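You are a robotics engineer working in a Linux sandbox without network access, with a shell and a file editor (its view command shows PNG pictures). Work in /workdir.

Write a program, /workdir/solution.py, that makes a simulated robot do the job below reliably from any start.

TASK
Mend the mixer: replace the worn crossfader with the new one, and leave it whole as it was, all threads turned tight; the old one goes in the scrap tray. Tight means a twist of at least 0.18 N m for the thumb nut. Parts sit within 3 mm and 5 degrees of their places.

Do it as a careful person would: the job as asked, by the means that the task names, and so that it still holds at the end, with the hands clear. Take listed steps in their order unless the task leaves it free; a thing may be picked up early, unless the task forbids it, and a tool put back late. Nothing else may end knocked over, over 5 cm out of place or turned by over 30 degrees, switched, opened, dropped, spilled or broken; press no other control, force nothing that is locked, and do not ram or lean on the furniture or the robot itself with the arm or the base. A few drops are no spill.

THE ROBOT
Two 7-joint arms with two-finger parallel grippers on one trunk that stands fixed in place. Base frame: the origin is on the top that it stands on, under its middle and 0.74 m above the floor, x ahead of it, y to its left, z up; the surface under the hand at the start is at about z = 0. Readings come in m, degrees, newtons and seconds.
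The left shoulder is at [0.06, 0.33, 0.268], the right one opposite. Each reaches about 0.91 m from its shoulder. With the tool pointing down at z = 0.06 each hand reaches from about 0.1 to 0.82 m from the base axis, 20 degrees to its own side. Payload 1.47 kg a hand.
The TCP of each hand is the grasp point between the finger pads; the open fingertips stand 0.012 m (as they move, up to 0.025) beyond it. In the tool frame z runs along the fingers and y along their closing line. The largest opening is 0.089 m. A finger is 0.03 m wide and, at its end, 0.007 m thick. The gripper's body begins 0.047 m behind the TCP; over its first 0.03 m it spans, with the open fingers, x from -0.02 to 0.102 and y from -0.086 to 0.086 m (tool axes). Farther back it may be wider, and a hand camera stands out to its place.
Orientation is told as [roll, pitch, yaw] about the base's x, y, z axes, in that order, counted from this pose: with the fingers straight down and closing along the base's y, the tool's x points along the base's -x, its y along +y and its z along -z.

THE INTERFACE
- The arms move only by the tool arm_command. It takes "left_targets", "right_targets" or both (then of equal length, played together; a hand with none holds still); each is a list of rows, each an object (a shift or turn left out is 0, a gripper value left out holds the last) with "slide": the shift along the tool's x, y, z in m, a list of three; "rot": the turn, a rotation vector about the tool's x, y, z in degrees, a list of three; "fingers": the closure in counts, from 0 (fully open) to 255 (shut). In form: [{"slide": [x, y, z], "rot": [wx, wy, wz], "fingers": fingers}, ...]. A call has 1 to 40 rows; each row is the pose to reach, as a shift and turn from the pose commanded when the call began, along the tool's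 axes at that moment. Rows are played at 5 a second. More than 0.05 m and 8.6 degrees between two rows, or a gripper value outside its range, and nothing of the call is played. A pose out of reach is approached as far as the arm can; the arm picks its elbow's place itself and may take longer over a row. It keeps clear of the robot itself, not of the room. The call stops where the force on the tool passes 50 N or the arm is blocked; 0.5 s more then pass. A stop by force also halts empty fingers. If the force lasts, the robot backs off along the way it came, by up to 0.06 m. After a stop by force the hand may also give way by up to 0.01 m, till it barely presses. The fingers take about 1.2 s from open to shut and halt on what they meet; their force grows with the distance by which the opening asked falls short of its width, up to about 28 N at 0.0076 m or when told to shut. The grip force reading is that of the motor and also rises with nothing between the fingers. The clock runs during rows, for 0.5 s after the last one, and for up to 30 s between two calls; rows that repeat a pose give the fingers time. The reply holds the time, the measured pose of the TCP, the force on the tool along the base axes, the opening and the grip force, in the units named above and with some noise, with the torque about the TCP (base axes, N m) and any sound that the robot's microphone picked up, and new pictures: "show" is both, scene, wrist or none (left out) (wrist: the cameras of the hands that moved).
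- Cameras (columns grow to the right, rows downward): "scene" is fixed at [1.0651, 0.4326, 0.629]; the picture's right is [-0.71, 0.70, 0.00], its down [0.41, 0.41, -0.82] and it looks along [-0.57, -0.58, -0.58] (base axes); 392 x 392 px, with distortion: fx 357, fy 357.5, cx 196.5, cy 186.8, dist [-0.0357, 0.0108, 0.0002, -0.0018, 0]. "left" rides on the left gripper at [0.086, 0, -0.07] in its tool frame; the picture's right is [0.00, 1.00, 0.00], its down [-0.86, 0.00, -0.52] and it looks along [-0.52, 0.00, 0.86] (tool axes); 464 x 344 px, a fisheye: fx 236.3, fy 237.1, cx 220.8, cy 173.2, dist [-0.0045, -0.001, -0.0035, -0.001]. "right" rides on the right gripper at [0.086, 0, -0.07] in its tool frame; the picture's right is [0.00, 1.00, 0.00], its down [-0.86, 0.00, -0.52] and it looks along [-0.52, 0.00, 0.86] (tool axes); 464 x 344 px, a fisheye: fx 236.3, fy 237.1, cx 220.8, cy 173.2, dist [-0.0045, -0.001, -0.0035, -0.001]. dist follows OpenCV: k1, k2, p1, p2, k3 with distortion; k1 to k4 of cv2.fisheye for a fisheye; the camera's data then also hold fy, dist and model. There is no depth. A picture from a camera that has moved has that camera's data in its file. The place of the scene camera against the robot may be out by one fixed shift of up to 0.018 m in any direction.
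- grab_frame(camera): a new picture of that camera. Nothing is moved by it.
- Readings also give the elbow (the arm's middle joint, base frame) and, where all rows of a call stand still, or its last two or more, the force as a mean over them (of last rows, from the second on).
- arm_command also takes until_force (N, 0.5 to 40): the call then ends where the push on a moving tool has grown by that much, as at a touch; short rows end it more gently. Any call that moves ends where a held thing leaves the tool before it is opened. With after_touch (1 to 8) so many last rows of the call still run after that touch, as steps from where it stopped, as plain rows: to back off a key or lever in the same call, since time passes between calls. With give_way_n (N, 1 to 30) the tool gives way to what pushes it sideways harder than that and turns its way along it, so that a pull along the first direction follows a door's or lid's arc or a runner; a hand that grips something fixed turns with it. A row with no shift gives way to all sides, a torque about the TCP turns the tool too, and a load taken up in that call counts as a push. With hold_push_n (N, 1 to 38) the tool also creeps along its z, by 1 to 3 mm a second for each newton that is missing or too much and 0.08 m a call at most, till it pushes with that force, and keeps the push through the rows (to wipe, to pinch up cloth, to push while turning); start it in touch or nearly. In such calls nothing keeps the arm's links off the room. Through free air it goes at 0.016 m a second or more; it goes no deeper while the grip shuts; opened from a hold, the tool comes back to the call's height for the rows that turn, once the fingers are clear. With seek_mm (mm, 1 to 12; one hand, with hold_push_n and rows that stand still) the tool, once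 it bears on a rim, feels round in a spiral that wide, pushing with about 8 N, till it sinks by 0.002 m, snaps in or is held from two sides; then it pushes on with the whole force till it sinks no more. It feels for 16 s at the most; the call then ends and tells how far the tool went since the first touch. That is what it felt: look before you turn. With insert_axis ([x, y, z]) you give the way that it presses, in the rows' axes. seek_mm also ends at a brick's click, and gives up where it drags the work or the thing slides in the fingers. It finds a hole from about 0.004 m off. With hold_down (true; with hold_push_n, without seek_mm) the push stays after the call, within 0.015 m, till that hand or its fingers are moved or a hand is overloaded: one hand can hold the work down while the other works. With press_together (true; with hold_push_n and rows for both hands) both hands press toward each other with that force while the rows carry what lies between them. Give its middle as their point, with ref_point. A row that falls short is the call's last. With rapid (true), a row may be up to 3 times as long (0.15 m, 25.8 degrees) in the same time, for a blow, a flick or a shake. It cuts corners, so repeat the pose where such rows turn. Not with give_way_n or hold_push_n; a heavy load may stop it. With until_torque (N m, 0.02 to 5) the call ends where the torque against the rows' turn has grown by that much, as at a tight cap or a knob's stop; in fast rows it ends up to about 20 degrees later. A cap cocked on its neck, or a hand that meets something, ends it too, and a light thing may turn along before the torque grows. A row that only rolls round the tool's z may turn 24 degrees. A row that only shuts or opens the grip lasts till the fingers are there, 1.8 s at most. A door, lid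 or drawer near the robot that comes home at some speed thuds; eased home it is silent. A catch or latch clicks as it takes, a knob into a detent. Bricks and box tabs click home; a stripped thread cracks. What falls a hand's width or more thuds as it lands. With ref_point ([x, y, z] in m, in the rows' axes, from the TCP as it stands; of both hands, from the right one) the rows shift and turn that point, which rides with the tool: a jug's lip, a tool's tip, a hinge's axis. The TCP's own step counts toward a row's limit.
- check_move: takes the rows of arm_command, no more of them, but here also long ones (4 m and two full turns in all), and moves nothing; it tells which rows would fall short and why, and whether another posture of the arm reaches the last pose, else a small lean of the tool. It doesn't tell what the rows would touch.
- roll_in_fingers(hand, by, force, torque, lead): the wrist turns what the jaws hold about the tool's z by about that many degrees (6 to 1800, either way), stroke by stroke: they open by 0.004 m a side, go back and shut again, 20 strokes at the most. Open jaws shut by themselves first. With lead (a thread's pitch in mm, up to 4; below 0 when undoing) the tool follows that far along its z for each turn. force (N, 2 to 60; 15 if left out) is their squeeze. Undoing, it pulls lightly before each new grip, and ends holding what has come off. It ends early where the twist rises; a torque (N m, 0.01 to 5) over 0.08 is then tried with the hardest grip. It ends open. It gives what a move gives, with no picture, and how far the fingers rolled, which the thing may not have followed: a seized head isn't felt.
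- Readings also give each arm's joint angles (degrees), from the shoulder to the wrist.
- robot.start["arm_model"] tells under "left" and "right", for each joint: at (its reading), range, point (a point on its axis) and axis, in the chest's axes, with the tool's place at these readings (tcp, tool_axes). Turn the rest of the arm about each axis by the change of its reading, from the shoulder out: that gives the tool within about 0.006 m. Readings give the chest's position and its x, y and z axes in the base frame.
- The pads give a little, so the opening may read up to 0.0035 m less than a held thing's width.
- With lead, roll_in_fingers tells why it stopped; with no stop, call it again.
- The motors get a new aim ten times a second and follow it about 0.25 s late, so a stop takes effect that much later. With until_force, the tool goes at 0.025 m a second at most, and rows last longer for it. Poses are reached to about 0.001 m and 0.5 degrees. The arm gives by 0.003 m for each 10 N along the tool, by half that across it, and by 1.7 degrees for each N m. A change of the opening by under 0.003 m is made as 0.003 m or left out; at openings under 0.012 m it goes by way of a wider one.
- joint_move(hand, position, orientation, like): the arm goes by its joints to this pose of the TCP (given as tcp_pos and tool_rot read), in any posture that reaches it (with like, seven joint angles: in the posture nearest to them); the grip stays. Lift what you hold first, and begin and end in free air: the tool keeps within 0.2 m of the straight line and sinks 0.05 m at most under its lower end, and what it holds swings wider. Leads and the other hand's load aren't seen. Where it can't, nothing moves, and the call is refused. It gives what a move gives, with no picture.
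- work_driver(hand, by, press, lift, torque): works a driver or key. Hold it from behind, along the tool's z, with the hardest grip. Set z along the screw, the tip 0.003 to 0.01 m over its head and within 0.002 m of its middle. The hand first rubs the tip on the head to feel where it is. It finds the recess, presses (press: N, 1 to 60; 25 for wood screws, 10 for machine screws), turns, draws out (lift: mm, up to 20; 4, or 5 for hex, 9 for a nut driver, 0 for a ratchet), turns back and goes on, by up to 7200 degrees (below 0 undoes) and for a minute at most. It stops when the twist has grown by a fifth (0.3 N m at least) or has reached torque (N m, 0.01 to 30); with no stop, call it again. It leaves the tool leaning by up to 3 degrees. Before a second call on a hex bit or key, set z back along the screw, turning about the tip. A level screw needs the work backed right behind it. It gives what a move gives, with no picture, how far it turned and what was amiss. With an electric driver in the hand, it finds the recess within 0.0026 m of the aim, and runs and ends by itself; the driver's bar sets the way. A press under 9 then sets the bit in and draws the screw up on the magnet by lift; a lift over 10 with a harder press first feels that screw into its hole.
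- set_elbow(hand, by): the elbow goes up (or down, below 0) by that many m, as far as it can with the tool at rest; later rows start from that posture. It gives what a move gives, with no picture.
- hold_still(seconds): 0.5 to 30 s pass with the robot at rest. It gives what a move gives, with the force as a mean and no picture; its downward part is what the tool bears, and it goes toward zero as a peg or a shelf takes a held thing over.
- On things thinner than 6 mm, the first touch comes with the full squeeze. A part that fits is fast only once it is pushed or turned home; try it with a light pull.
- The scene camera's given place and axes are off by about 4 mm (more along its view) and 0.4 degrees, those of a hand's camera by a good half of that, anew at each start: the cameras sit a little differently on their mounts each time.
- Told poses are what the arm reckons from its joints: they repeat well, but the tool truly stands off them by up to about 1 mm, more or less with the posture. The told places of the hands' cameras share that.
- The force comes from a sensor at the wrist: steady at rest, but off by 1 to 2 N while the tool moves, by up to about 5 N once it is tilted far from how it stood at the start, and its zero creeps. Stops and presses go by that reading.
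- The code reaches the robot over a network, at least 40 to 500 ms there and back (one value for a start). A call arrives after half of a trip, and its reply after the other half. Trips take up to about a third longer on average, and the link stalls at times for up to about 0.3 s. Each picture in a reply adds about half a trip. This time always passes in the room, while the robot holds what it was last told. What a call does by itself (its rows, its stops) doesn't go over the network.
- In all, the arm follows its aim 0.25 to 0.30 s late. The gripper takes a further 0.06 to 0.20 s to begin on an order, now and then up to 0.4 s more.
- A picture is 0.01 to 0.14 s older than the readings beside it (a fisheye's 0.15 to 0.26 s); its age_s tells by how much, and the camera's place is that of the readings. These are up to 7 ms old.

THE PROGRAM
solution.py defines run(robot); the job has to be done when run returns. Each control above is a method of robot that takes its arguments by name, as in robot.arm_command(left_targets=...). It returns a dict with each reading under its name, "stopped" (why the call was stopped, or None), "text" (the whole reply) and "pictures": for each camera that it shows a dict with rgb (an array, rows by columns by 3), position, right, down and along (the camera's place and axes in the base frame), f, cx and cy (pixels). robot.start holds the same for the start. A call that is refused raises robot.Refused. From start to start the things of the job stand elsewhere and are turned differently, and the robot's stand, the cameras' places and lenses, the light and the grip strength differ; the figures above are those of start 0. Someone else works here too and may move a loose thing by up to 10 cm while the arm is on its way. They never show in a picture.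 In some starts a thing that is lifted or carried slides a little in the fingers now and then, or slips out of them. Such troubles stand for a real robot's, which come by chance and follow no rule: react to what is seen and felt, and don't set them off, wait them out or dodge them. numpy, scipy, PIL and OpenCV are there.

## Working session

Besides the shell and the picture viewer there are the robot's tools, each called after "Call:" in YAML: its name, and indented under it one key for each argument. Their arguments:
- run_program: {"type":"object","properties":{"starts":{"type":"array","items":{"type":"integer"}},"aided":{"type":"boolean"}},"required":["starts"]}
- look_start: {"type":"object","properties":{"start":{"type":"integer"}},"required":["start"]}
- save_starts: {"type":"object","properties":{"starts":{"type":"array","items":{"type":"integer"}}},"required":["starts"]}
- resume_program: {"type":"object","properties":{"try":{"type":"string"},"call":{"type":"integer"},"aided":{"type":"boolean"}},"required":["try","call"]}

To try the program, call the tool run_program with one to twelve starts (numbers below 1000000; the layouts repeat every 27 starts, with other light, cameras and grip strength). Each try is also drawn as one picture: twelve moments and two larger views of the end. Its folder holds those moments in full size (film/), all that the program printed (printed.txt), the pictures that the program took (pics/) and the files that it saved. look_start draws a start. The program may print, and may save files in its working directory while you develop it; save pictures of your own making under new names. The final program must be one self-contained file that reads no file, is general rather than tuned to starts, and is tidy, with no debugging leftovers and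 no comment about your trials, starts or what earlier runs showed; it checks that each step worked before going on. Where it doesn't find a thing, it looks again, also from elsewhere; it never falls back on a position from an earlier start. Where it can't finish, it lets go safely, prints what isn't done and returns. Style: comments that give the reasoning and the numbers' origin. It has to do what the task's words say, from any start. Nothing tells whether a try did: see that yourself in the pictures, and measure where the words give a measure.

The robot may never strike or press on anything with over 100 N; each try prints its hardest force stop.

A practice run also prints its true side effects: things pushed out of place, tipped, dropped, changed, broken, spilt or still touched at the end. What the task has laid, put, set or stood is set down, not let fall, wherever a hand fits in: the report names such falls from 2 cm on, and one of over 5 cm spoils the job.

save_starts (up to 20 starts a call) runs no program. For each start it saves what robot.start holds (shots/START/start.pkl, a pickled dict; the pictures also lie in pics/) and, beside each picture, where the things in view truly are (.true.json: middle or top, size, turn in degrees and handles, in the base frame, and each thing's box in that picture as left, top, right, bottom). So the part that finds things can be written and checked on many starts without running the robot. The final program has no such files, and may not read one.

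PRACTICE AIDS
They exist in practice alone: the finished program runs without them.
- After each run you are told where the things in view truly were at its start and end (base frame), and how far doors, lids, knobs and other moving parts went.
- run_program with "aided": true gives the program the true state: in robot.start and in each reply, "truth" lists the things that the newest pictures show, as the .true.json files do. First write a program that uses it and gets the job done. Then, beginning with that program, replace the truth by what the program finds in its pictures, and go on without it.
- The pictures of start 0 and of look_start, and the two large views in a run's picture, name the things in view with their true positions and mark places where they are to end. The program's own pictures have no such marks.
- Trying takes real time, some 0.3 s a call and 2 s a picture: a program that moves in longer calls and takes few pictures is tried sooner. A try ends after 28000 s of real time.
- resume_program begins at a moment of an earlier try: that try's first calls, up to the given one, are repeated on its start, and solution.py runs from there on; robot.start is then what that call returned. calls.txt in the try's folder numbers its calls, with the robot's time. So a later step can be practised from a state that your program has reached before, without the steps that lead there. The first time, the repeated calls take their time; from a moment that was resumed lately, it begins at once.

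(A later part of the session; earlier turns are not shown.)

```bash
cd /workdir; cat dev/src/g_job.py
```

```text
# --------------------------------------------------------------------------- the job

TIGHT = 0.26  # the 0.18 asked for, with room for the sensor's noise and zero
BRACE = 25  # on the mixer's middle, this keeps it down against a pull of as much
FIRM = 30  # to click a part home or draw it off; at about 35 N it would slide in the fingers
TRIES = 7


def sweep_yaws(start, end, step):
    """A row may roll far only if it does nothing else, so the yaws begin at the start."""
    return np.linspace(start, end, int(abs(end - start) / step) + 2)


class Job(Scene):

    def __init__(self, robot):
        super().__init__(robot)
        self.plate_place = None

    def holder(self, part):
        return next((arm for arm in self.arms.values() if arm.held is part), None)

    def over_seat(self, part):
        return bool(part.T[2, 2] > 0.9 and norm((part.T - self.mixer @ part.seat)[:2, 3]) < 6)

    def mark_fitted(self, part):
        part.fitted, part.T = True, self.mixer @ part.seat

    # ---- choosing

    def choices(self, part, T, usable=None, shifts=(None,)):
        """The hands and grips that can take the part at T, the easiest first."""
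        obstacles, options = self.obstacles(part), []
        for arm, grip in product(self.arms.values(), part.grips(T, shifts)):
            if arm.reaches(T @ grip.tool):
                posture = arm.posture(T @ grip.tool)
                options.append((posture.effort() + posture.stretch / 40, arm, grip))
        for _, arm, grip in sorted(options, key=lambda option: option[0]):
            if (self.workable(arm, grip, T, obstacles)
                    and (usable is None or usable(arm, grip))):
                yield arm, grip

    def first_workable(self, arm, grip, part, poses, lift=30):
        obstacles = self.obstacles(part)
        return next((T for T in poses if self.workable(arm, grip.plan, T, obstacles, lift)), None)

    def seat_for(self, arm, grip, part):
        """The part's pose on the mixer that this grip can reach, or None."""
        if (part.seat @ grip.tool)[2, 2] > -0.8:
            return None
        seats = [self.mixer @ part.seat @ turn(Z, yaw) for yaw in part.yaws]
        return self.first_workable(arm, grip, part, seats)

    def tray_spot(self, arm, grip):
        """A pose of the worn fader in the tray that this grip can reach, or None."""
        poses = [self.tray @ self.worn.lying(x, y, TRAY_FLOOR, yaw, turn(X, lean))
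                 for x, y in ((0, 0), (15, 0), (-15, 0), (0, 18), (0, -18))
                 for lean in (90, 270, 0, 15, -15) for yaw in (0, 180)]
        return self.first_workable(arm, grip, self.worn, poses, lift=45)

    def stroke(self, arm, grip, nut):
        """The widest range of the nut's yaw that this grip can turn it through."""
        obstacles, seat = self.obstacles(nut), self.mixer @ nut.seat
        free = [self.workable(arm, grip.plan, seat @ turn(Z, yaw), obstacles, lift=20)
                for yaw in range(0, 360, 10)]
        runs = [(next((n for n in range(36) if not free[(i + n) % 36]), 28), i) for i in range(36)]
        length, first = max(runs)
        return 10 * first, 10 * (first + min(length, 28) - 1)

    def nut_grip(self, nut):
        """The hand and tilt that turn a nut fastest. Only an upright tool can simply roll."""
        seat, options = self.mixer @ nut.seat, []
        for arm in self.arms.values():
            for tilt in TILTS:
                grip = nut.grip(np.eye(4), 0, tilt)
                low, high = self.stroke(arm, grip, nut)
                if high - low >= 60:  # a new grip takes some 4 s
                    seconds = 4 / (high - low) + 0.4 / (ROW_TURN if tilt else ROW_ROLL)
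                    stretch = arm.posture(seat @ turn(Z, (low + high) / 2) @ grip.tool).stretch
                    options.append((seconds + abs(stretch - 400) / 1e5 + abs(tilt) / 2000, arm, grip))
                    if high - low > 200:
                        break
        if not options:
            raise GiveUp('no hand can turn a thumb nut')
        return min(options, key=lambda option: option[0])[1:]

    def free_cells(self, part):
        """Cells of the table, and the room that each has to its edge and to other things."""
        xs, ys = np.arange(60, 900, 10), np.arange(-700, 700, 10)
        things = self.things(part)
        if part is not self.plate and self.plate.fitted and self.plate_place is not None:
            things += self.plate.shape.moved(self.plate_place)
        table = plan_view(self.overviews, ['table'], xs, ys, 0, self.things())['table'] > 0
        inland = 10 * cv2.distanceTransform(np.pad(table, 1).astype(np.uint8), cv2.DIST_L2, 5)[1:-1, 1:-1]
        cells = np.array(list(product(xs, ys, [10])), float)
        # Tall things have to stand farther off, for the hand.
        room = np.minimum.reduce([inland.ravel(), things.depth(cells), (things + STAND).depth(cells + 60 * Z) - 25])
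        return cells, room

    def parking(self, arm, grip, part, T, accept=None, swung=None):
        """A free place on the table, as near as may be, for a part that is held as at T.

        It is to lie the same way up as now, if the grip allows, or with the axes swung.
        """
        def fall(rest):  # a steeply tilted finger reaches lower than the part
            hand = gripper_shape(round(grip.width)).moved(part.lying(0, 0, 0, 0, rest) @ grip.tool)
            return max(1.5 - hand.bottom(), 0)

        rests = sorted(part.rests, key=lambda rest: -rest[2, :3] @ T[2, :3])
        rest = min(rests, key=lambda rest: fall(rest) > 12) if swung is None else swung
        cells, room = self.free_cells(part)
        obstacles, helper, height = self.obstacles(part), self.other(arm), fall(rest)
        robot = STAND + helper.shape() if helper.pressing else STAND
        room = np.minimum(room, robot.depth(cells + 60 * Z) - 25)
        need = 90 if part is self.plate else part.half[0] + 32
        away = norm(cells[:, :2] - SHOULDER[arm.side][:2], axis=1)
        # The way is not to lead over the knobs: what slips there would be hard to get back.
        beyond = np.maximum(apply(inv(self.mixer), cells)[:, 1], 0) * (not part.large)
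        cost = (norm(cells[:, :2] - T[:2, 3], axis=1) + 3 * np.maximum(away - 630, 0) + 1.5 * beyond
                - np.minimum(room - need, 20))
        nearest = np.minimum(*(norm(cells[:, :2] - s[:2], axis=1) for s in SHOULDER.values()))
        order = [i for i in np.argsort(cost) if room[i] > need and nearest[i] > 230 and away[i] < 690]
        tight = KDTree(cells[room < 15, :2])
        for i, by in product(order[:600:2] + order[600::9], sorted(range(-180, 180, 15), key=abs)):
            spot = part.lying(*cells[i, :2], height, yaw_of(T @ inv(rest)) + by, rest)
            if part is self.plate and tight.query(apply(spot, PLATE_EDGES[::4, :3])[:, :2])[0].min() < 7:
                continue
            if (arm.reaches(spot @ grip.tool, slack=-12 if swung is None else -2)
                    and arm.posture(spot @ grip.tool).shape(grip.opening).gap(robot) > 20
                    and self.workable(arm, grip, spot, obstacles, lift=90)
                    and (accept is None or accept(spot))):
                return spot
        return None

    def meeting(self, giver, grip, part, usable):
        """Where in the air the other hand can take a fader over: (its pose, the new grip), or None."""
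        taker, obstacles = self.other(giver), self.obstacles(part)
        held = gripper_shape(round(grip.opening)).moved(grip.tool)
        takes = [take for rest in part.rests for take in part.grips(rest)
                 if take.width in (18, 76) and take.width != grip.width
                 and min(gripper_shape(round(take.opening)).moved(backed(take.tool, back)).gap(held)
                         for back in (0, 30)) > 3]
        takes = sorted((take for take in takes if usable(taker, take)), key=lambda take: abs(take.tilt))[:3]
        for take, z in product(takes, (90, 130, 180, 240, 320)):
            hands, options = ((giver, grip), (taker, take)), []
            for yaw, roll in product(range(0, 360, 15), (45, -45, 32, -32, 58, -58)):
                axes = turn(Z, yaw) @ turn(X, roll)
                ways = [(axes @ g.tool)[:3, 2] for g in (grip, take)]
                # The hands point down and towards each other.
                if max(way[2] for way in ways) > -0.4 or ways[0][1] * giver.sign > -0.18:
                    continue
                for x, y in product(range(250, 700, 70), range(-280, 281, 70)):
                    T = pose((x, y, z)) @ axes
                    if all(arm.reaches(T @ g.tool, slack=-12) for arm, g in hands):
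                        effort = sum(arm.posture(T @ g.tool).effort() for arm, g in hands)
                        options.append((effort + self.floor_at(T[:3, 3]), T))
            for _, T in sorted(options, key=lambda option: option[0]):
                sides = [[arm.posture(backed(T @ g.tool, back)) for back in (0, 70)] for arm, g in hands]
                if (all(p.possible() and p.shape(OPEN).gap(obstacles) > 18 for side in sides for p in side)
                        and all(a.shape(grip.opening).gap(b.shape(take.opening)) > (3 if k == 0 else 16)
                                for k, (a, b) in enumerate(product(*sides)))):
                    return T, take
        return None

    # ---- taking and putting

    def grasp(self, arm, grip, part, T=None):
        """Closes the fingers on a part that stands at T."""
        T = part.T if T is None else T
        goal = T @ grip.tool
        self.approach(arm, grip, part, T)
        if arm.move(goal, 5, until_force=6) and apart(arm.T, goal) < 2.5:
            arm.move(backed(arm.T, 1))  # the tips met what the part stands on
        if apart(arm.T, goal) < 4:
            arm.tare()
            arm.play([SHUT])
        if not -3.5 < arm.width - grip.width < 2.5:
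            part.fitted, part.settled = False, True  # so that it is looked for
            raise Trouble(f'the fingers did not close on the {part.name}')
        # The fingers centre it and set it straight; along them it lies where it was seen.
        missed = (inv(goal) @ arm.T)[:3, 3] * (1, 0, 1)
        return Grip(grip.tool @ pose(missed), grip.width, grip.tilt, grip.opening, grip)

    def approach(self, arm, grip, part, T):
        goal = backed(T @ grip.tool, 34)
        if apart(arm.aim, goal) > 6:
            self.travel(arm, goal, grip.opening)
        if part.fitted:
            arm.settle(goal)

    def take(self, arm, grip, part):
        arm.held, arm.grip = part, grip
        part.fitted = part.settled = False

    def fetch(self, part, usable=None):
        """Picks up a loose part with a usable grip, first moving it to where there is one."""
        def righting(arm, grip):
            return grip.tilt == TILTS[-1] and grip.swung(90)[2, 2] > part.T[2, 2] + 0.5

        def wanted(T):
            return next(self.choices(part, T, righting if part.toppled else usable), None)

        def choose():
            good = wanted(part.T)
            others = (self.choices(part, part.T, shifts=shifts) for shifts in ([None], [0], [-10, 10]))
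            return good, good or next(chain(*others), None)

        for _ in range(8):
            arm, grip = choose()[1] or (self.nearest(part.T[:3, 3]), None)
            self.find(part, arm, grip and part.T @ grip.tool)
            if self.over_seat(part):
                self.mark_fitted(part)
                raise Trouble(f'the {part.name} is on its seat, and may be fast there')
            good, some = choose()
            if not some:
                raise Trouble(f'no hand can get at the {part.name}')
            if some[0] is not arm:
                continue
            self.take(arm, self.grasp(self.use(arm), some[1], part), part)
            arm.move(raised(arm.aim, 25), 10)
            if not good:
                self.park(arm, wanted)
            elif part.toppled:
                self.tip_over(arm)
            else:
                return arm
        raise Trouble(f'the {part.name} cannot be brought into a usable grip')

    def set_down(self, arm, T, height=25):
        part = arm.held
        self.travel(arm, raised(T @ arm.grip.tool, height))
        met = arm.lower(T @ arm.grip.tool, 10, 3.5)
        if met is None or met > 10:
            raise Trouble(f'the {part.name} does not come to rest where it should')
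        part.T, part.settled = pose((part.T - T)[:3, 3] * (1, 1, 0)) @ T, True
        arm.let_go()

    def park(self, arm, accept=None):
        """Puts the held part on the table, if possible in a pose that accept agrees to."""
        spot = self.parking(arm, arm.grip, arm.held, arm.held.T, accept)
        if spot is None:
            self.retire(self.other(arm))
            spot = self.parking(arm, arm.grip, arm.held, arm.held.T)
        if spot is None:
            raise GiveUp(f'there is no room for the {arm.held.name}')
        self.set_down(arm, spot)

    def tip_over(self, arm):
        """Sets the held part down swung so far that it tips on to its next face."""
        part = arm.held
        for by in (84, 74, 64):
            spot = self.parking(arm, arm.grip, part, part.T, swung=arm.grip.swung(by))
            if spot is not None:
                self.set_down(arm, spot)
                part.T, part.settled = self.fallen(part, part.T), False
                return
        self.park(arm)

    def hand_over(self, giver, usable):
        part, taker = giver.held, self.other(giver)
        plan = self.meeting(giver, giver.grip.plan, part, usable)
        if plan is None:
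            self.park(giver)
            raise Trouble(f'the hands cannot meet with the {part.name}')
        T, take = plan
        self.use(giver)
        self.travel(giver, T @ giver.grip.tool)
        giver.settle(T @ giver.grip.tool)
        self.travel(taker, backed(T @ take.tool, 70), take.opening)
        grip = self.grasp(taker, take, part)
        giver.held = giver.grip = None
        self.take(taker, grip, part)
        giver.play([min(giver.width + 14, OPEN)])
        giver.move(backed(giver.aim, 70))
        taker.play([taker.aim])
        self.retire(giver)
        return taker

    def braces(self, helper, part):
        """Tool poses that press a shut hand on the mixer against a pull on the part, best first."""
        spots = [(x, y, PANEL) for x in (-85, -28, 0, 28, 85) for y in (25, 55, 85, 120)]
        if self.plate.fitted:
            spots += [(x, y, DECK) for x in (-85, 85) for y in (-55, -10)] + [(x, -120, DECK) for x in (-40, 40)]
        sides, options = [(100, X), (100, -X), (135, Y), (135, -Y)], []
        for spot in spots:
            # The push that keeps a mixer of 20 N from tipping over any side under a pull of 25 N.
            push = max((25 * (d - part.seat[:3, 3] @ n) - 20 * d) / (d - spot @ n) for d, n in sides)
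            point = apply(self.mixer, spot)
            facing = np.degrees(np.arctan2(*(SHOULDER[helper.side] - point)[1::-1]))
            for lean, side, roll in product((20, 35, 50, 65), range(-60, 61, 20), (0, 90, 270)):
                axes = turn(Z, facing + side) @ turn(Y, lean) @ turn(Z, roll) @ DOWN
                corner = Z * (np.abs(axes[2, :2]) @ (15, 7))  # the tips touch with a corner
                T = backed(pose(point + corner) @ axes, tip_length(0))
                if push < 45 and helper.reaches(T):
                    options.append((helper.posture(T).effort() + 3 * push, T))
        obstacles = self.obstacles()
        return [T for _, T in sorted(options, key=lambda option: option[0])
                if helper.posture(raised(T, 5)).shape(0).gap(obstacles) > 4
                and helper.reaches(raised(T, 30), slack=7)]

    def plan_pull(self, part):
        """The hand and grip for a pull, and the other hand's brace: the mixer is too light for it."""
        choices, braces = list(islice(self.choices(part, part.T), 16)), {}
        if not choices:
            raise GiveUp(f'no hand can get at the {part.name}')
        for arm, grip in choices if part is not self.plate else ():
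            helper, goal = self.other(arm), part.T @ grip.tool
            busy = union(arm.posture(T).shape(grip.opening)
                         for T in (goal, backed(goal, 34), raised(goal, 45)))
            if helper not in braces:
                braces[helper] = [(T, helper.posture(T).shape(0)) for T in self.braces(helper, part)]
            clear = [T for T, body in braces[helper] if body.gap(busy) > 14]
            if clear:
                kept = [T for T in clear if helper.pressing and apart(T, helper.T) < 8]
                return arm, grip, (kept or clear)[0]
        return *choices[0], None

    def hold_down(self, helper, T):
        """Presses by position: the arm then acts as a spring and pushes back as hard as needed."""
        self.travel(helper, raised(T, 30), SHUT)
        helper.pressing = True
        met = helper.lower(T, 8, 4)
        if met is None or abs(met) > 7:
            raise Trouble('the mixer is not under the helping hand')
        helper.bear(BRACE)

    # ---- taking apart

    def pull_off(self, part):
        """Draws a cap, the plate or the worn fader straight up from its seat."""
        arm, grip, brace = self.plan_pull(part)
        helper = self.other(arm)
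        if brace is None or not helper.pressing or apart(brace, helper.T) > 8:
            self.retire(helper)
            self.locate_mixer(arm, part.T @ grip.tool)
            arm, grip, brace = self.plan_pull(part)
            helper = self.other(arm)
        for _ in range(2):  # where one hand bars the other's way, they come in the other order
            if brace is not None and not helper.pressing:
                self.hold_down(helper, brace)
            self.approach(self.use(arm), grip, part, part.T)
        if brace is not None and not helper.pressing:
            raise Trouble("the hands are in each other's way")
        if not self.mixer_in_sight(arm):
            raise Trouble('the mixer is not where it was')
        self.take(arm, self.grasp(arm, grip, part), part)
        start = arm.T
        arm.bear(-FIRM)
        if arm.load[2] < -6:
            arm.move(start, 3)
            arm.let_go()
            self.mark_fitted(part)
            raise Trouble(f'the {part.name} does not come off')
        arm.aim = arm.T
        arm.move(raised(start, 42), 10)
        return arm

    def turn_nut(self, arm, grip, nut, start, end, step=ROW_ROLL, **options):
        """Turns the nut from one yaw towards another along its thread; gives the yaw reached."""
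        yaws = sweep_yaws(start, end, min(step, ROW_TURN) if grip.tilt else step)
        if arm.play([nut.tool_at(grip, yaw, yaw - start) for yaw in yaws], **options):
            middle = (start + end) / 2
            end = middle + yaw_of(inv(nut.T @ turn(Z, middle)) @ arm.T @ inv(grip.tool))
        nut.undone += end - start
        return end

    def regrip(self, arm, grip, nut, start, end):
        yaws = sweep_yaws(start, end, ROW_TURN if grip.tilt else ROW_ROLL)
        stopped = arm.play([grip.opening] + [nut.tool_at(grip, yaw) for yaw in yaws] + [SHUT])
        if stopped or abs(arm.width - grip.width) > 3:
            raise Trouble('the nut is no longer between the fingers')
        if norm(arm.load[:2]) > 6:  # the hand gives way to the stud, or it would drag the mixer
            before = arm.aim
            arm.bear(0)
            nut.T = pose((arm.aim - before)[:3, 3]) @ nut.T

    def grasp_nut(self, nut, undoing):
        """Takes hold of a nut on its stud at one end of the stroke; gives hand, grip and stroke."""
        arm, grip = self.nut_grip(nut)
        self.retire(self.other(arm))
        self.locate_mixer(arm, nut.tool_at(grip, self.stroke(arm, grip, nut)[0 if undoing else 1]))
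        low, high = self.stroke(arm, grip, nut)
        self.grasp(arm, grip, nut, nut.tool_at(grip, low if undoing else high) @ inv(grip.tool))
        return arm, grip, low, high

    def unscrew(self, nut):
        arm, grip, low, high = self.grasp_nut(nut, undoing=True)
        while nut.undone < 2 * nut.thread:
            yaw = self.turn_nut(arm, grip, nut, low, high)
            if nut.undone > nut.thread - 100 and not arm.tug():
                if not arm.move(raised(nut.tool_at(grip, yaw), 14), 3, until_force=6):
                    self.take(arm, grip, nut)
                    arm.move(raised(arm.aim, 18), 10)
                    return arm
            self.regrip(arm, grip, nut, yaw, low)
        raise GiveUp('a thumb nut does not come off')

    def free(self, part):
        """Gets a part into a hand from wherever it is."""
        if part.fitted:
            return self.unscrew(part) if part in self.nuts else self.pull_off(part)
        return self.holder(part) or self.fetch(part)

    def put_aside(self, part):
        if self.plate_place is None:  # the largest part chooses first
            arm, grip = next(self.choices(self.plate, self.plate.T), (None, None))
            self.plate_place = arm and self.parking(arm, grip, self.plate, self.plate.T)
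            if self.plate_place is None:
                raise GiveUp('the plate cannot be reached, or there is no room for it')
        self.park(self.free(part))

    def scrap(self, worn):
        def usable(arm, grip):
            return self.tray_spot(arm, grip) is not None

        if self.holder(worn):  # it would not go as it was held
            self.park(self.holder(worn))
        if not worn.fitted:
            self.find(worn, self.nearest(worn.T[:3, 3]))
            if self.floor_at(worn.T[:3, 3]) == TRAY_FLOOR and worn.T[2, 3] < 23:
                return
        arm = self.free(worn)
        if self.other(arm).pressing:
            self.retire(self.other(arm))
        if not usable(arm, arm.grip):
            arm = self.hand_over(arm, usable)
        self.locate_tray(arm)
        spot = self.tray_spot(arm, arm.grip)
        if spot is None:
            raise Trouble('the tray is out of reach')
        self.set_down(arm, spot, 45)

    # ---- putting together

    def offer(self, arm, seat):
        """Brings the held part over a seat on the mixer and lowers it to a touch; gives its goal."""
        part = arm.held
        for looked in (False, True):
            self.travel(arm, raised(self.mixer @ seat @ arm.grip.tool, part.entry + 14))
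            if part is self.plate or looked or self.mixer_in_sight(arm):
                break
            self.locate_mixer(arm)
        if part is self.plate:
            self.check_hold(arm)
        goal = self.mixer @ seat @ arm.grip.tool
        arm.settle(raised(goal, part.entry + 5))
        arm.lower(goal, 3, 5 if part is self.plate else 3.5)
        return goal

    def push_on(self, part):
        """Fits a cap, the new fader or the plate."""
        def usable(arm, grip):
            return self.seat_for(arm, grip, part) is not None

        def passable(arm, grip):
            return usable(arm, grip) or (grip.width == 76 and self.meeting(arm, grip, part, usable))

        def home():  # the plate has no catch, but sinks to its level only over both studs
            return arm.T[2, 3] - goal[2, 3] < 2 if part is self.plate else 'snap' in arm.heard

        if part.fitted or self.holder(part):  # the last try went wrong: begin afresh
            self.park(self.free(part))
        if part is self.plate:  # once in the hand, it hides the mixer
            self.locate_mixer(self.nearest(self.mixer[:3, 3]))
        arm = self.fetch(part, passable if part is self.new else usable)
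        if not usable(arm, arm.grip):
            arm = self.hand_over(arm, usable)
        seat = self.seat_for(arm, arm.grip, part)
        if seat is None:
            raise Trouble(f'the seat of the {part.name} is out of reach')
        goal = self.offer(arm, inv(self.mixer) @ seat)
        for force in (FIRM, FIRM + 8):
            if not home():
                arm.seek(10 if part is self.plate else force)
            if not home() and part is not self.plate:  # the search may end before the catch takes
                arm.bear(force)
                arm.bear(0)
        if not (home() or arm.tug()):
            raise Trouble(f'the {part.name} does not go home')
        arm.let_go()
        self.mark_fitted(part)

    def start_nut(self, nut):
        """Sets a nut on its stud and turns it till the thread holds; gives hand, grip and stroke."""
        arm, best = self.nut_grip(nut)
        self.fetch(nut, lambda a, grip: a is arm and grip.tilt == best.tilt)
        grip, (low, high) = arm.grip, self.stroke(arm, arm.grip, nut)
        for _ in range(3):
            goal = raised(self.offer(arm, nut.seat @ turn(Z, high)), nut.thread * nut.climb)
            if arm.T[2, 3] - goal[2, 3] > 1.4:  # it stands on the stud's tip, 2.7 mm above the thread
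                arm.seek(5)
            if abs(arm.T[2, 3] - goal[2, 3]) < 2:
                # The stud has centred the nut, so its axis is now known by touch. The first turn
                # bears down a little, or the joints' play may lift it off again.
                arm.held = None
                nut.T, nut.undone = pose((arm.T - goal)[:3, 3] - 1.8 * Z) @ self.mixer @ nut.seat, nut.thread
                self.turn_nut(arm, grip, nut, high, low)
                nut.T = raised(nut.T, 1.5)
                arm.move(nut.tool_at(grip, low))
                if arm.tug():
                    nut.fitted, arm.grip = True, None
                    self.regrip(arm, grip, nut, low, high)
                    return arm, grip, low, high
                self.take(arm, grip, nut)
            arm.move(raised(arm.aim, 15), 5)
        raise Trouble('the nut does not take on its stud')

    def screw_on(self, nut):
        if self.holder(nut):  # it would not go on as it was held
            self.park(self.holder(nut))
        arm, grip, low, high = self.grasp_nut(nut, undoing=False) if nut.fitted else self.start_nut(nut)
        yaw, twists = high, []  # the twist after each small step since the nut met resistance
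        # The fingers may slip over the nut's corners before the twist is full; then less will do.
        while max(twists, default=0) < (TIGHT if len(twists) < 12 else 0.21):
            if nut.undone < -nut.thread / 2:
                raise Trouble('the nut does not tighten')
            if yaw - low < 10:
                self.regrip(arm, grip, nut, yaw, high)
                yaw = high
            if twists and max(twists[-5:]) > 0.08:  # it now grows by 0.012 N m a degree
                yaw = self.turn_nut(arm, grip, nut, yaw, yaw - 4)
                twists.append(arm.twist(nut.T[:3, 3]))
            else:
                step = ROW_TURN if nut.undone - (yaw - low) < 200 else ROW_ROLL
                yaw = self.turn_nut(arm, grip, nut, yaw, low, step, until_torque=0.1)
                twists = [0.1] if yaw > low or abs(arm.twist(nut.T[:3, 3])) > 0.06 else []
        arm.let_go()
        if nut.undone > nut.thread / 3:
            self.put_aside(nut)
            raise Trouble('the nut jammed high on its thread')
        nut.undone = 0
        self.mark_fitted(nut)

    # ---- the whole

    def recover(self):
        """Brings both hands into free air after trouble."""
        for arm in self.arms.values():
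            part = arm.held
            if part and arm.width < arm.grip.width - 5:
                arm.held = None
                part.settled = self.over_seat(part)
                part.T = self.mixer @ part.seat if part.settled else self.fallen(part, part.T)
            if arm.pressing:
                self.retire(arm)
            elif arm.held:
                arm.move(raised(arm.aim, 30), 8)
            elif arm.T[2, 3] < 300:
                arm.let_go()

    def attempt(self, step, *arguments):
        """Does a step, if need be again and again. However it fails, the hands are freed first."""
        for self.failures in range(TRIES):
            try:
                return step(*arguments)
            except (Trouble, GiveUp, self.robot.Refused) as trouble:
                for _ in range(2):
                    with suppress(Trouble, self.robot.Refused):
                        self.recover()
                        break
                if isinstance(trouble, GiveUp) or self.failures == TRIES - 1:
                    raise GiveUp(trouble) from None
                print('Trying again:', trouble)

    def steps(self):
        return ([(f'take off a {part.name}', self.put_aside, part) for part in (*self.caps, *self.nuts)]
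                + [('take off the plate', self.put_aside, self.plate),
                   ('put the worn crossfader in the tray', self.scrap, self.worn),
                   ('fit the new crossfader', self.push_on, self.new),
                   ('put the plate back', self.push_on, self.plate)]
                + [('tighten a thumb nut', self.screw_on, nut) for nut in self.nuts]
                + [(f'put a {cap.name} back', self.push_on, cap) for cap in self.caps[::-1]])

    def finish(self):
        """Sets down whatever is still held and draws both hands back."""
        for arm in sorted(self.arms.values(), key=lambda arm: not arm.held):
            try:
                if arm.held:
                    self.attempt(lambda: arm.held and self.park(arm))
                self.attempt(self.retire, arm)
            except GiveUp as reason:
                print(f'The {arm.side} hand is not clear: {reason}.')


def run(robot):
    job = Job(robot)
    steps = job.steps()
    try:
        job.attempt(job.survey)
        while steps:
            job.attempt(*steps[0][1:])
            steps.pop(0)
        print('The crossfader is replaced.')
    except GiveUp as reason:
        print(f'Stopped: {reason}. Not done:', '; '.join(name for name, *_ in steps))
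    finally:
        job.finish()
```

```bash
cd /workdir; cat dev/src/d_things.py; cat dev/lg.sh dev/build.sh; cat dev/harness.py dev/x2.py
```

```text
# ------------------------------------------------------------------------ the things
# Sizes were measured in calibrated pictures. The mixer's frame has its origin on the table
# under its middle; x runs along the crossfader and y towards the knobs.

KNOBS = [(x, y) for x in (-62, 62) for y in (39.4, 70.3, 101.2)]
STUDS = [(-76, -92), (76, -92)]
CHANNELS = [(-46, -26), (46, -26)]
SOCKET = (0, -90)
BOARD, PANEL, DECK = 46, 74, 75  # heights of the circuit board, the knobs' panel, the plate
PLATE_SEAT = at(0, -62, DECK - 1.5)

# The faders' levers are 2 mm thin, but are drawn as thick as a finger so that none can be overlooked.
MIXER = union(
    [box((-100, 100), (-135, 135), (0, BOARD), spacing=30),
     box((-100, 100), (11, 135), (BOARD, PANEL), spacing=30),
     box((-100, 100), (-135, -131), (BOARD, 72), spacing=30)]
    + [box((x, 0.96 * x), (-135, 11), (BOARD, 72), spacing=30) for x in (-100, 100)]
    + [block((x, y, 82), (13, 13, 16)) for x, y in KNOBS]
    + [block((x, y, 59), (15, 17, 26)) + block((x, y, 77), (5, 5, 11)) for x, y in STUDS]
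    + [block((x, y, 57), (15.5, 64, 23)) + block((x, y, 78), (7, 8, 18)) for x, y in CHANNELS]
    + [block((x, SOCKET[1], 53), (6, 26, 14)) for x in (-40, 40)])

PLATE_EDGES = np.vstack(
    [edges(corners(0, 0, 200, 146), 1.5), edges(corners(0, -28, 52, 4)[::-1], 1.5, 4)]
    + [edges(corners(x, y + 62, 4, 52)[::-1], 1.5, 4) for x, y in CHANNELS])
KNOB_EDGES = np.vstack([edges(circle(x, y, 6.3, 8), 90) for x, y in KNOBS])
CLOSED_EDGES = np.vstack([KNOB_EDGES, PLATE_EDGES + np.r_[PLATE_SEAT[:3, 3], 0, 0, 0]])
INSIDE_EDGES = np.vstack([KNOB_EDGES] + [edges(circle(x, y, 8.4, 6, 30), 72, 4) for x, y in STUDS]
                         + [edges(corners(x, y, 15.5, 64), 68.5, 4) for x, y in CHANNELS])
WALL_EDGES = np.vstack([edges([(-95, 5), (95, 5), (95, -131), (-95, -131)], 72, skip=[0]),
                        edges([(-100, 5), (-100, -135), (100, -135), (100, 5)], 72, skip=[3]),
                        edges([(-94, 11), (94, 11)], PANEL, skip=[1])])


def open_edges(view, T):
    """Of the case's rims only those show well that have a dark face in view below them."""
    towards = unit(apply(inv(T), view.T[:3, 3]) - WALL_EDGES[:, :3])
    facing = (towards * np.cross(WALL_EDGES[:, 3:], Z)).sum(1) > 0.1
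    return np.vstack([INSIDE_EDGES, WALL_EDGES[facing]])


PANEL_PATTERN = [('plain', 75, patch((-90, 90), (20, 125), 22), 1.5),
                 ('light', 75, patch((-90, 90), (20, 125), 22), -1),
                 ('light', 90, np.array(KNOBS), 0.6),
                 ('light', 75, border(224, 294, 30), -1),
                 ('table', 40, border(290, 360, 40), 1.5)]
CLOSED_PATTERN = PANEL_PATTERN + [
    ('plain', 75, patch((-92, 92), (-127, 3), 20), 1.5), ('light', 75, patch((-92, 92), (-127, 3), 20), 2.5),
    ('brass', 85, np.vstack([circle(x, y, 7, 4) for x, y in STUDS]), 1)]
OPEN_PATTERN = PANEL_PATTERN + [
    ('light', 70, np.array(list(product((-46, 46), range(-52, 1, 13)))), 1), ('brass', 70, np.array(STUDS), 0.5),
    ('plain', 46, patch((-60, 60), (-110, -60), 20), -1), ('light', 70, border(194, 264, 25), -1.5)]

TRAY = union([box((-75, 75), (-55, 55), (0, 4), spacing=30)]
             + [box((x, x), (-55, 55), (0, 28), pad=3, spacing=30) for x in (-73, 73)]
             + [box((-75, 75), (y, y), (0, 28), pad=3, spacing=30) for y in (-53, 53)])
TRAY_FLOOR = 4
TRAY_PATTERN = [('red', 30, border(140, 100, 14), 2), ('red', 30, border(110, 70, 18), 1),
                ('red', 30, border(168, 128, 16), -2)]
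BLOCK = box((-50, 50), (-25, 25), (0, 12), pad=2, spacing=30)
BLOCK_PATTERN = [('brown', 14, patch((-44, 44), (-19, 19), 11), 3),
                 ('brown', 14, border(118, 68, 14), -2), ('table', 0, border(140, 90, 20), 1)]
# The leaflet is a sheet of 420 x 297 that leans back by 27 degrees on a prop.
LEAFLET = (box((-210, 210), (0, 4), (0, 297), pad=12, spacing=60).moved(at(0, -96) @ turn(X, -27))
           + box((-210, 210), (0, 96), (0, 170), pad=12, spacing=60))
LEAFLET_PATTERN = [('table', 0, patch((-200, 200), (-112, -112), 25), 1),
                   ('table', 0, patch((-200, 200), (-150, -150), 25), 0.5)]
for height in (10, 70, 130, 190, 250):
    sheet = (height * 0.51 - 96,) * 2
    LEAFLET_PATTERN += [('paper', height, patch((-200, 200), sheet, 25), 0.5),
                        ('table', height, patch((-200, 200), sheet, 40), -0.3),
                        ('paper', height, patch((-228, 228), sheet, 456), -0.3)]


TABLE = box((-1000, 2000), (-1500, 1500), (-200, 0), spacing=3000)
TILTS = (0, 8, -8, 16, -16, 24, -24, 32, -32)


class Grip:
    """A way to hold a part: the tool's pose in the part's frame, and the width it reads."""

    def __init__(self, tool, width, tilt, opening, plan=None):
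        self.tool, self.width, self.tilt, self.opening = tool, width, tilt, min(opening, OPEN)
        self.plan = plan or self  # the grip as it was meant, which all choices go by

    def swung(self, by):
        """The part's axes once the hand has tilted by that much more."""
        return pose(axes=(tool_axes(0, self.tilt + by) @ inv(self.tool))[:3, :3])


class Part:
    """Something to take off or put on. Its frame lies in the middle of its main body.

    half: half that body's size. inset: how far above its bottom the fingers end.
    entry: how far above its seat it first meets what it fits on.
    """
    rests, leans = [np.eye(4)], []  # how it can be set down, and how else it may come to lie
    yaws = (0, 180)  # the turns that leave it the same
    distance = 150  # for a close look
    sure, enough = 0.65, 0.55  # scores from which no other pose need be tried, and one is believed
    large = False
    rounding = 0  # how much smaller its outline looks than its box

    def __init__(self, name, colour, seat):
        self.name, self.colour, self.seat = name, colour, seat
        self.edge = 'dark' if colour == 'black' else colour
        self.T, self.fitted = None, True
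        self.settled = False  # it was set down, or seen closely, at T

    @property
    def toppled(self):
        """Does it lie so that no grip from above can put it on its seat?"""
        return self.T[2, 2] < 0.7

    def span(self, axis):
        """The width and the middle that the fingers find along one of its axes."""
        return 2 * np.abs(axis) @ self.half, np.zeros(3)

    def rest_of(self, T):
        return max(self.rests, key=lambda rest: rest[2, :3] @ T[2, :3])

    def lying(self, x, y, floor, yaw, rest):
        return at(x, y, floor - self.shape.moved(rest).bottom(), yaw) @ rest

    def advance(self, rest):
        """Tilted, the 30 mm wide finger dips a corner; moved on by this, it covers more."""
        return 12

    def grip(self, rest, yaw, tilt, shift=None):
        """With a shift, for cramped places, the fingers open less and stand that far aside."""
        axes, lean = tool_axes(yaw, tilt), np.sin(np.radians(tilt))
        width, middle = self.span((inv(rest) @ axes)[:3, 1])
        low = self.inset - np.abs(rest[2, :3]) @ self.half + 15 * abs(lean)
        aside = shift or self.advance(rest) * lean
        tip = apply(rest, middle) + Z * low + aside * tool_axes(yaw)[:3, 0]
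        return Grip(inv(rest) @ backed(pose(tip) @ axes, tip_length(width)), width, tilt,
                    width + (14 if shift is None else 8))

    def grip_yaws(self, T):
        return 0, 90, 180, 270

    def grips(self, T, shifts=(None,)):
        """A tilted finger's raised corner would miss the part, so it is never shifted over it."""
        return [self.grip(self.rest_of(T), yaw, tilt, shift)
                for yaw, tilt, shift in product(self.grip_yaws(T), TILTS, shifts) if tilt * (shift or 0) >= -80]

    def vertices(self, T):
        return np.array(list(product((-1, 1), repeat=3))) * (self.half - self.rounding)

    def outline(self, view, T):
        vertices = self.vertices(T)
        uv = view.project(apply(T, vertices)).astype(np.float32)
        return edges(vertices[cv2.convexHull(uv, clockwise=True, returnPoints=False)[:, 0]], step=2.5)

    def search(self, views, centre, radius, floor, things):
        """Places on a level where it may lie, as (score, pose)."""
        if not self.large:
            return [found for found in islands(views, self.edge, centre, radius, floor, things, 6) if found[0] > 0.5]
        return [found for found in sweep(views, self.pattern, centre, radius, max(2, radius / 100),
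                                         np.arange(0, 360, 8), floor, things, 5) if found[0] > 0.25]

    def marks(self, view, T):
        """How well the marks that tell its ends apart agree with a pose."""
        return 0


class Cap(Part):
    half, inset, entry, rounding, sure = np.array([11, 7, 8.5]), 2.5, 9, 0.6, 0.9
    shape = block((0, 0, 0), 2 * half, spacing=8)
    rests = [turn(X, a) for a in (0, 90, 180, 270)] + [turn(Y, a) for a in (90, 270)]

    def advance(self, rest):
        """Held by the finger's middle, it has the least way to fall once it is swung upright."""
        return 12 * (rest[2, 2] > 0.7)

    def marks(self, view, T):
        """A white line runs along its top."""
        line, *sides = (apply(T, [(x, y, 8.5) for x in range(-7, 8, 2)]) for y in (0, -3.5, 3.5))
        if T[:3, 2] @ unit(view.T[:3, 3] - T[:3, 3]) < 0.25 or not view.sees(line).all():
            return 0
        brighter = view.read('shade', line) - np.maximum(*(view.read('shade', side) for side in sides))
        return np.clip(np.median(brighter) - 0.15, -0.15, 0.3)


class Nut(Part):
    """A twelve-sided disc, 10 mm thick, on a collar."""
    half, inset, entry, sure = np.array([12.4, 12.4, 7.5]), 2.5, 8, 0.85
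    shape = block((0, 0, 2.5), (24.8, 24.8, 10), spacing=9) + block((0, 0, -5), (14.4, 14.4, 5))
    rests = [turn(X, a) for a in (0, 90, 180, 270)]
    leans = [turn(X, 38), turn(X, -38)]  # on the rims of both disc and collar
    climb, thread = 0.8 / 360, 6 * 360  # per degree; the stud holds six turns
    undone = 0  # degrees from tight

    def tool_at(self, grip, yaw, more=0):
        """The tool's pose on the nut as it stands on its thread, or when undone by more."""
        return raised(self.T, max(self.undone + more, 0) * self.climb) @ turn(Z, yaw) @ grip.tool

    def advance(self, rest):
        return 13 * (abs(rest[2, 2]) > 0.7)  # on its edge it is tall enough

    def grip_yaws(self, T):
        return range(0, 360, 30 if abs(T[2, 2]) > 0.7 else 90)

    def span(self, axis):
        return (15 if abs(axis[2]) > 0.7 else 24.8), np.zeros(3)

    def vertices(self, T):
        """Lying flat, only the disc's upper face is lit well enough to be seen."""
        rings = [(12.5, 7.5), (12.5, -2.5), (7.2, -7.5)]
        if abs(T[2, 2]) > 0.9:
            rings = [rings[int(T[2, 2] < 0)]]
        return np.array([(x, y, z) for radius, z in rings for x, y in circle(0, 0, radius, 24)])

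    def marks(self, view, T):
        """Its hole is dark, and the collar sets that off from the middle of the outline."""
        facing = T[:3, 2] @ unit(view.T[:3, 3] - T[:3, 3])
        if abs(facing) < 0.3:
            return 0.1
        end = 7.5 * np.sign(facing)
        hole, rim = (view.read('shade', apply(T, np.c_[circle(0, 0, r), np.full(12, end)])) for r in (0.6, 3.6))
        return np.clip(0.3 * (np.sort(rim)[1] - hole.mean()), -0.15, 0.3)


class Plate(Part):
    half, inset, entry = np.array([100, 73, 1.5]), 10.5, 15
    shape = block((0, 0, 0), 2 * half, spacing=20) + box((-5, 5), (10, 60), (1.5, 25))
    yaws, distance, large = (0,), 230, True
    pattern = [('plain', 3, patch((-92, 92), (-65, 65), 22), 2), ('light', 3, patch((-92, 92), (-65, 65), 22), 1),
               ('plain', 3, border(222, 168, 20), -2), ('light', 15, patch((0, 0), (15, 55), 10), -0.7)]

    def span(self, axis):
        return 10, np.array([0, 24, 0])  # the handle's end nearest to the plate's middle

    def grip_yaws(self, T):
        return 90, 270

    def outline(self, view, T):
        return PLATE_EDGES


class Fader(Part):
    half, inset, entry = np.array([38, 9, 11]), 5, 16
    shape = union([block((0, 0, 0), 2 * half, spacing=10), box((-4, 4), (-3.5, 3.5), (11, 29.5))]
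                  + [block((x, 0, -14.25), (4, 4, 6.5)) for x in (-22, 22)])
    rests = [turn(X, 90), np.eye(4), turn(X, 270)]
    distance, large, sure, enough = 180, True, 0.95, 0.75
    toppled = False  # the hands can turn it over between them

    def span(self, axis):
        if abs(axis[2]) > 0.7:  # from between its pins to the lever's tip
            return 40.5, Z * 9.25
        return super().span(axis)

    def grip(self, rest, yaw, tilt, shift=None):
        grip = super().grip(rest, yaw, tilt, shift)
        if grip.width == 40.5:  # the fingers go deeper, for the thin lever, and keep between the pins
            grip = super().grip(rest, yaw, tilt, shift and 0)
            grip.tool = inv(rest) @ raised(rest @ grip.tool, -3)
        return grip

    @property
    def pattern(self):
        return [(self.colour, 14, patch((-32, 32), (-5, 5), 8), 2),
                (self.colour, 14, border(98, 50, 12), -1.5)]

    def marks(self, view, T):
        """The grey lever stands on one side, two brass pins on the other."""
        lever = view.read('plain', apply(T, [(x, 0, z) for x in (-2, 0, 2) for z in (19, 22, 25, 28)]))
        pins = view.read('brass', apply(T, [(x, 0, z) for x in (-22, 22) for z in (-14, -16)]))
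        return 0.3 * (lever.mean() + pins.mean())
#!/bin/bash
# lg.sh run from to [grep -v pattern]
awk -v a=$2 -v b=$3 '$1>=a && $1<=b' /workdir/runs/$1/log.txt | grep -v "TRUE scr\|picture\|sweep\|^ *[0-9]* ! ${4:+\\|$4}" | sed "s/; the commanded pose[^[]*//; s/'insert_axis': '', //; s/the [a-z]* tool went since the first touch/went/; s/it sank and bears again, or is held from two sides/SANK/; s/np.float64//; s/\[(.hardest press.*//; s/ up (0.00 0.00 1.00)//; s/  */ /g" | cut -c1-${W:-190}
#!/bin/bash
# build.sh [harness files...] : concatenates the modules into solution.py (and dev/sol.py for offline use)
cd /workdir; cat dev/src/[a-z]_*.py > dev/sol.py; cat dev/sol.py "$@" > solution.py


# ======================================================================== dev harness
import pickle as _pk, time as _time, traceback as _tb
_LOG = open('log.txt', 'a', buffering=1); _T = [0.0]; _TRUTH = {}; _VIEWS = []
def P(*a): _LOG.write(' '.join(map(str, (f'{_T[0]:4.0f}', *a))) + '\n')
def _f(v, n=1): return '(' + ' '.join(f'{x:.{n}f}' for x in np.ravel(v)) + ')'
def _p(T): return 'None' if T is None else _f(T[:3, 3]) + f' yaw {yaw_of(T):.1f} up {_f(T[2, :3], 2)}'
def _truth(names=None):
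    for t in _TRUTH.get('last') or []:
        if names is None or any(n in t['name'] for n in names):
            P('      TRUE', t['name'], _f(np.multiply(t.get('centre', t.get('top')), 1000), 0), t['yaw'], t.get('tilt'))
class _Proxy:
    def __init__(s, r): s._r = r; s.start = r.start; s.Refused = r.Refused; _TRUTH['last'] = r.start.get('truth'); s.n = 0
    def __getattr__(s, name):
        fn = getattr(s._r, name)
        def call(**kw):
            s.n += 1
            try: o = fn(**kw)
            except s.Refused as e: P('REFUSED', name, e); raise
            _T[0] = o.get('time', _T[0])
            if o.get('truth'): _TRUTH['last'] = o['truth']
            if name == 'grab_frame': P(f'    #{s.n} picture', kw['camera']); return o
            h = kw.get('hand') or ('left' if 'left_targets' in kw else 'right')
            opts = {k: (v if not isinstance(v, list) else '') for k, v in kw.items() if not k.endswith('targets') and k != 'hand'}
            ex = [(k, v) for k, v in o.items() if k not in ('stopped', 'text', 'time', 'truth', 'pictures', 'taken', 'arm_model') and not k.startswith(('left', 'right', 'chest', 'stopped'))]
            st = (o['stopped'] or '').replace('the force on the tool changed by as much as was asked', 'TOUCH').replace('stopped in ', '').replace(f' ({h} hand)', '')
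            if h + '_tcp_pos' in o:
                P(f'    #{s.n}', h[0], name if name != 'arm_command' else f'{len(kw[h + "_targets"])}r', _f(np.multiply(o[h + '_tcp_pos'], 1000)), _f(o[h + '_tool_rot'], 0), 'F' + _f(o[h + '_wrist_force']),
                  'Tz %.2f' % o[h + '_ft_torque'][2], 'w%.1f' % (1000 * o[h + '_gripper_width']), 'j7 %.0f' % o[h + '_joint angles'][6], 'J1=%.0f' % o[h + '_joint angles'][0] if abs(o[h + '_joint angles'][0]) > 70 else '', 'EL%.0f' % (1000 * o[h + '_elbow'][1]) if abs(o[h + '_elbow'][1]) > 0.39 else '', opts or '', st[:110], ex or '')
            else: P(name, o['text'])
            return o
        return call
def _show(x):
    if isinstance(x, Arm): return x.side
    if isinstance(x, Part): return x.name
    if isinstance(x, np.ndarray): return _p(x) if x.shape == (4, 4) else _f(x)
    if isinstance(x, Grip): return f'grip(w{x.width:.0f} {_f(x.tool[:3, 3])} z{_f(x.tool[:3, 2], 2)})'
    if isinstance(x, (list, tuple)): return '[' + ', '.join(map(_show, x[:5])) + ']'
    if isinstance(x, float): return f'{x:.2f}'
    if isinstance(x, View): return f'view{getattr(x, "n", "")}'
    return str(x)[:40] if isinstance(x, (int, str, bool, type(None), np.generic)) else type(x).__name__
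def _trace(cls, name, after=None, enter=True):
    fn = getattr(cls, name, None)
    if fn is None: return
    def wrapped(self, *a, **k):
        if enter: P('>', name, *map(_show, a))
        try: r = fn(self, *a, **k)
        except Exception as e: P('!', name, type(e).__name__, e); raise
        if after: after(self, a, r)
        return r
    setattr(cls, name, wrapped)
_view0 = Scene.view
def _view(self, camera, picture=None):
    v = _view0(self, camera, picture); v.n = len(_VIEWS)
    _VIEWS.append(dict(cam=camera, t=_T[0], T=v.T.copy(), mount=self.arms[camera].mount if camera in self.arms else np.eye(4), rgb=v.rgb, tint=v.tint, focal=v.focal, centre=v.centre, dist=v.dist, fisheye=v.fisheye,
                       screen=(v.screen.frames, v.screen.halves, v.screen.pads), truth=_TRUTH.get('last'), mixer=self.mixer, tray=self.tray, block=self.block, leaflet=self.leaflet, parts=[(p.T, p.fitted) for p in self.parts],
                       tools={s: (a.T, a.width, a.held and self.parts.index(a.held), a.grip and a.grip.tool) for s, a in self.arms.items()}))
    _pk.dump(_VIEWS[-1], open('views.pkl', 'ab')); P('      view', v.n, camera)
    return v
Scene.view = _view
_sweep0 = sweep
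def sweep(*a, **k):
    r = _sweep0(*a, **k); P('      sweep', a[1][0][0], *[f'{s:.2f} {_f(T[:3, 3], 0)} {yaw_of(T):.0f};' for s, T in r[:2]]); return r
_trace(Scene, 'fit_mixer', lambda s, a, r: (P('      mixer', _p(r[0])[:-20], f'share {r[1]:.2f} n {r[2]}', _f(r[3][:3, 3]) + _f(rotvec(r[3]), 2) if r[3][0, 3] else ''), _truth(['mixer'])), enter=False)
for _n in ('survey', 'calibrate', 'locate_mixer', 'overview'): _trace(Scene, _n)
_trace(Scene, 'find_things', lambda s, a, r: _truth(['new', 'tray', 'block', 'leaflet', 'mixer']))
for _n in ('put_aside','scrap','push_on','screw_on','pull_off','unscrew','hold_down','fetch','park','hand_over','offer','start_nut','grasp_nut','recover','find','locate_tray','set_down','finish'): _trace(Job, _n)
_trace(Job, 'grasp', lambda s, a, r: P('      grasped', _show(r)))
_trace(Job, 'recognise', lambda s, a, r: (P('      recognise', a[0].name, len(a[2]), 'starts', f'{r[0]:.2f}', _p(r[1])), _truth([a[0].name])), enter=False)
_trace(Job, 'check_hold', lambda s, a, r: P('      hold', _show(a[0].grip)))
_run = run
def print(*a): P('PRINT', *a); __import__('builtins').print(f'{_T[0]:.0f}', *a)
def run(robot):
    t0 = _time.time()
    try: _run(_Proxy(robot))
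    except Exception: P(_tb.format_exc()); print(_tb.format_exc()[-300:])
    P('END real', _time.time() - t0, 'cpu', _time.process_time())
```

```bash
cd /workdir; ls runs | tail -5; ls runs/029* | head -30; cat dev/mock.py
```

```text
029_start85
029_start88
029_start91
029_start96
029_start97
runs/029_start100:
calls.txt
film
film.png
log.txt
pics
printed.txt
solution.py
views.pkl

runs/029_start101:
calls.txt
film
film.png
log.txt
pics
printed.txt
solution.py
views.pkl

runs/029_start103:
calls.txt
film
film.png
log.txt
pics
printed.txt
solution.py
views.pkl

"""Kinematic stand-in for the robot: checks the planning on every layout without the simulator."""
import sys; sys.path.insert(0,'/workdir/dev')
from off import *
import sol, traceback
class Mock:
    class Refused(Exception): pass
    def __init__(s,n):
        s.start,s.views=start_views(n); s.start=dict(s.start); s.r=dict(s.start); s.T={h:tool(s.start,h) for h in SHOULDER}; s.t=0; s.job=None; s.tz=0; s.calls=0
    def reply(s,h,stopped=None,**kw):
        T=s.T[h]; P=Posture(h,T); r=s.r
        r.update({h+'_tcp_pos':T[:3,3]/1000,h+'_tool_rot':Rotation.from_matrix((T@DOWN)[:3,:3]).as_euler('xyz',degrees=True),h+'_elbow':P.elbow/1000,h+'_joint angles':[0]*6+[P.spin*(1 if h=='left' else -1)]})
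        s.calls+=1; return {**r,'stopped':stopped,**kw}
    def joint_move(s,hand,**k): return s.reply(hand)
    def set_elbow(s,hand,by): return s.reply(hand)
    def arm_command(s,left_targets=None,right_targets=None,**o):
        h='left' if left_targets else 'right'; rows=left_targets or right_targets; assert len(rows)<=40
        T0=prev=s.T[h]; s.t+=.8
        for r in rows:
            T=T0@pose(np.multiply(r['slide'],1000))@turn(r['rot']); w=rotvec(inv(prev)@T)
            assert apart(T,prev)<=50 and (norm(w)<=8.6 or (norm(w[:2])<.1 and norm(w)<=24)),(apart(T,prev),w)
            s.t+=max(.2,apart(T,prev)/25 if 'until_force' in o else 0); prev=T
            if 'fingers' in r: s.r[h+'_gripper_width']=max(OPEN*(1-r['fingers']/255),s.stop.get(h,0) if r['fingers']==255 else 0)/1000; s.t+=.6
        s.T[h]=prev; return s.reply(h,heard='snap' if 'hold_push_n' in o else None)
def trial(n,verbose=False):
    L=layout(n); rob=Mock(n); rob.stop={}; job=Job(rob); notes=[]; t0=time.time()
    def survey():
        job.leaflet=tpose(L['leaflet']); job.set_mixer(tpose(L['scratch mixer'])); job.tray=tpose(L['scrap tray'])
        job.block=sweep(rob.views,BLOCK_PATTERN,(500,0),600,6,np.arange(0,180,10),things=job.things())[0][1]
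        t=L['new crossfader']; job.new.T=pose(np.multiply(t['centre'],1000)*(1,1,0)+Z*9)@turn(Z,t['yaw'])@turn(X,90)@pose(Z*-6); job.overviews=list(rob.views)
        
        for arm in job.arms.values(): arm.move(pose((max(arm.aim[0,3],480),np.clip(arm.aim[1,3],-420,420),380),arm.aim[:3,:3]),40)
        job.overview(); a=job.nearest(apply(job.mixer,(*SOCKET,0))); job.calibrate(a); job.calibrate(job.other(a)); job.overviews=list(rob.views)
    job.survey=survey; job.view=lambda *a:None
    job.find_mixer=lambda v,r,**k:(job.mixer,np.eye(4)); job.fit_mixer=lambda v,T,**k:(job.mixer,1,99,np.eye(4)); job.check_hold=lambda a:None
    job.recognise=lambda part,v,st,*a:(1,part.T); job.locate_tray=lambda arm:job.look(arm,job.tray[:3,3],250)
    g0=job.grasp
    def grasp(arm,grip,part,T=None):
        rob.stop[arm.side]=grip.width; notes.append(f'{arm.side[0].upper()}{grip.tilt or ""}'+('e' if grip.width==76 else 'x' if grip.width==40.5 else '')); return g0(arm,grip,part,T)
    job.grasp=grasp
    def lower(arm,T,beyond,force):
        if arm.held in job.nuts and T[2,3]>70: T=raised(T,4.8)
        arm.move(T,5,until_force=3); return 0
    Arm.lower=lower
    Arm.tug=lambda arm:state['on']; Arm.bear=lambda arm,f:None; Arm.seek=lambda arm,f:setattr(arm,'heard','snap'); state={'on':False}; so=job.screw_on
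    def screw_on(n): state['on']=True; so(n)
    job.screw_on=screw_on; ng=job.nut_grip
    def nut_grip(n):
        a,g=ng(n); job.nut_tilt=g.tilt; lo,hi=job.stroke(a,g,n); notes.append(f'<{hi-lo}>'); return a,g
    job.nut_grip=nut_grip
    tn=job.turn_nut
    def turn_nut(arm,grip,nut,a,b,*r,**k):
        y=tn(arm,grip,nut,a,b,*r,**k)
        if b<a and nut.undone<0: arm.torque=Z*.4
        else: arm.torque=Z*0
        return y
    job.turn_nut=turn_nut; h0=job.hold_down
    def hold(helper,T):
        rob.stop[helper.side]=0
        h0(helper,T)
        notes.append(f'h{angle(helper.aim[:3,2],-Z):.0f}(%d,%d)'%tuple(apply(inv(job.mixer)@T,(0,0,25))[:2].round()))
    pp=job.plan_pull
    def plan_pull(part):
        r=pp(part)
        if r[2] is None and part is not job.plate: notes.append('NOHELP')
        return r
    job.plan_pull=plan_pull
    job.hold_down=hold; ho=job.hand_over
    def hand(g,u): a=ho(g,u); notes.append('@%d,%d,%d'%tuple(a.held.T[:3,3])); return a
    job.hand_over=hand
    try:
        job.survey()
        for name,step,part in job.steps(): notes.append('|'); step(part)
        job.finish(); res='ok'
    except Exception as e:
        res=f'FAIL {type(e).__name__} {e}'
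        if verbose or not isinstance(e,(Trouble,GiveUp)): traceback.print_exc(limit=-4)
    print(n,res,f'{rob.t:.0f}s cpu {time.time()-t0:.0f}',' '.join(x for x in notes if x).replace(' | ','|'),flush=True)
    return job
if __name__=='__main__':
    from multiprocessing import Pool
    ns=[int(a) for a in sys.argv[1:]] or [i for i in range(27) if i!=17]
    if len(ns)==1: trial(ns[0],True)
    else:
        with Pool(2) as p: 
            class _N:
                pass
            def f(n): trial(n)
            import os
        pid=os.fork()
        for n in ns[pid>0::2]: trial(n)
        if pid: os.wait()
```

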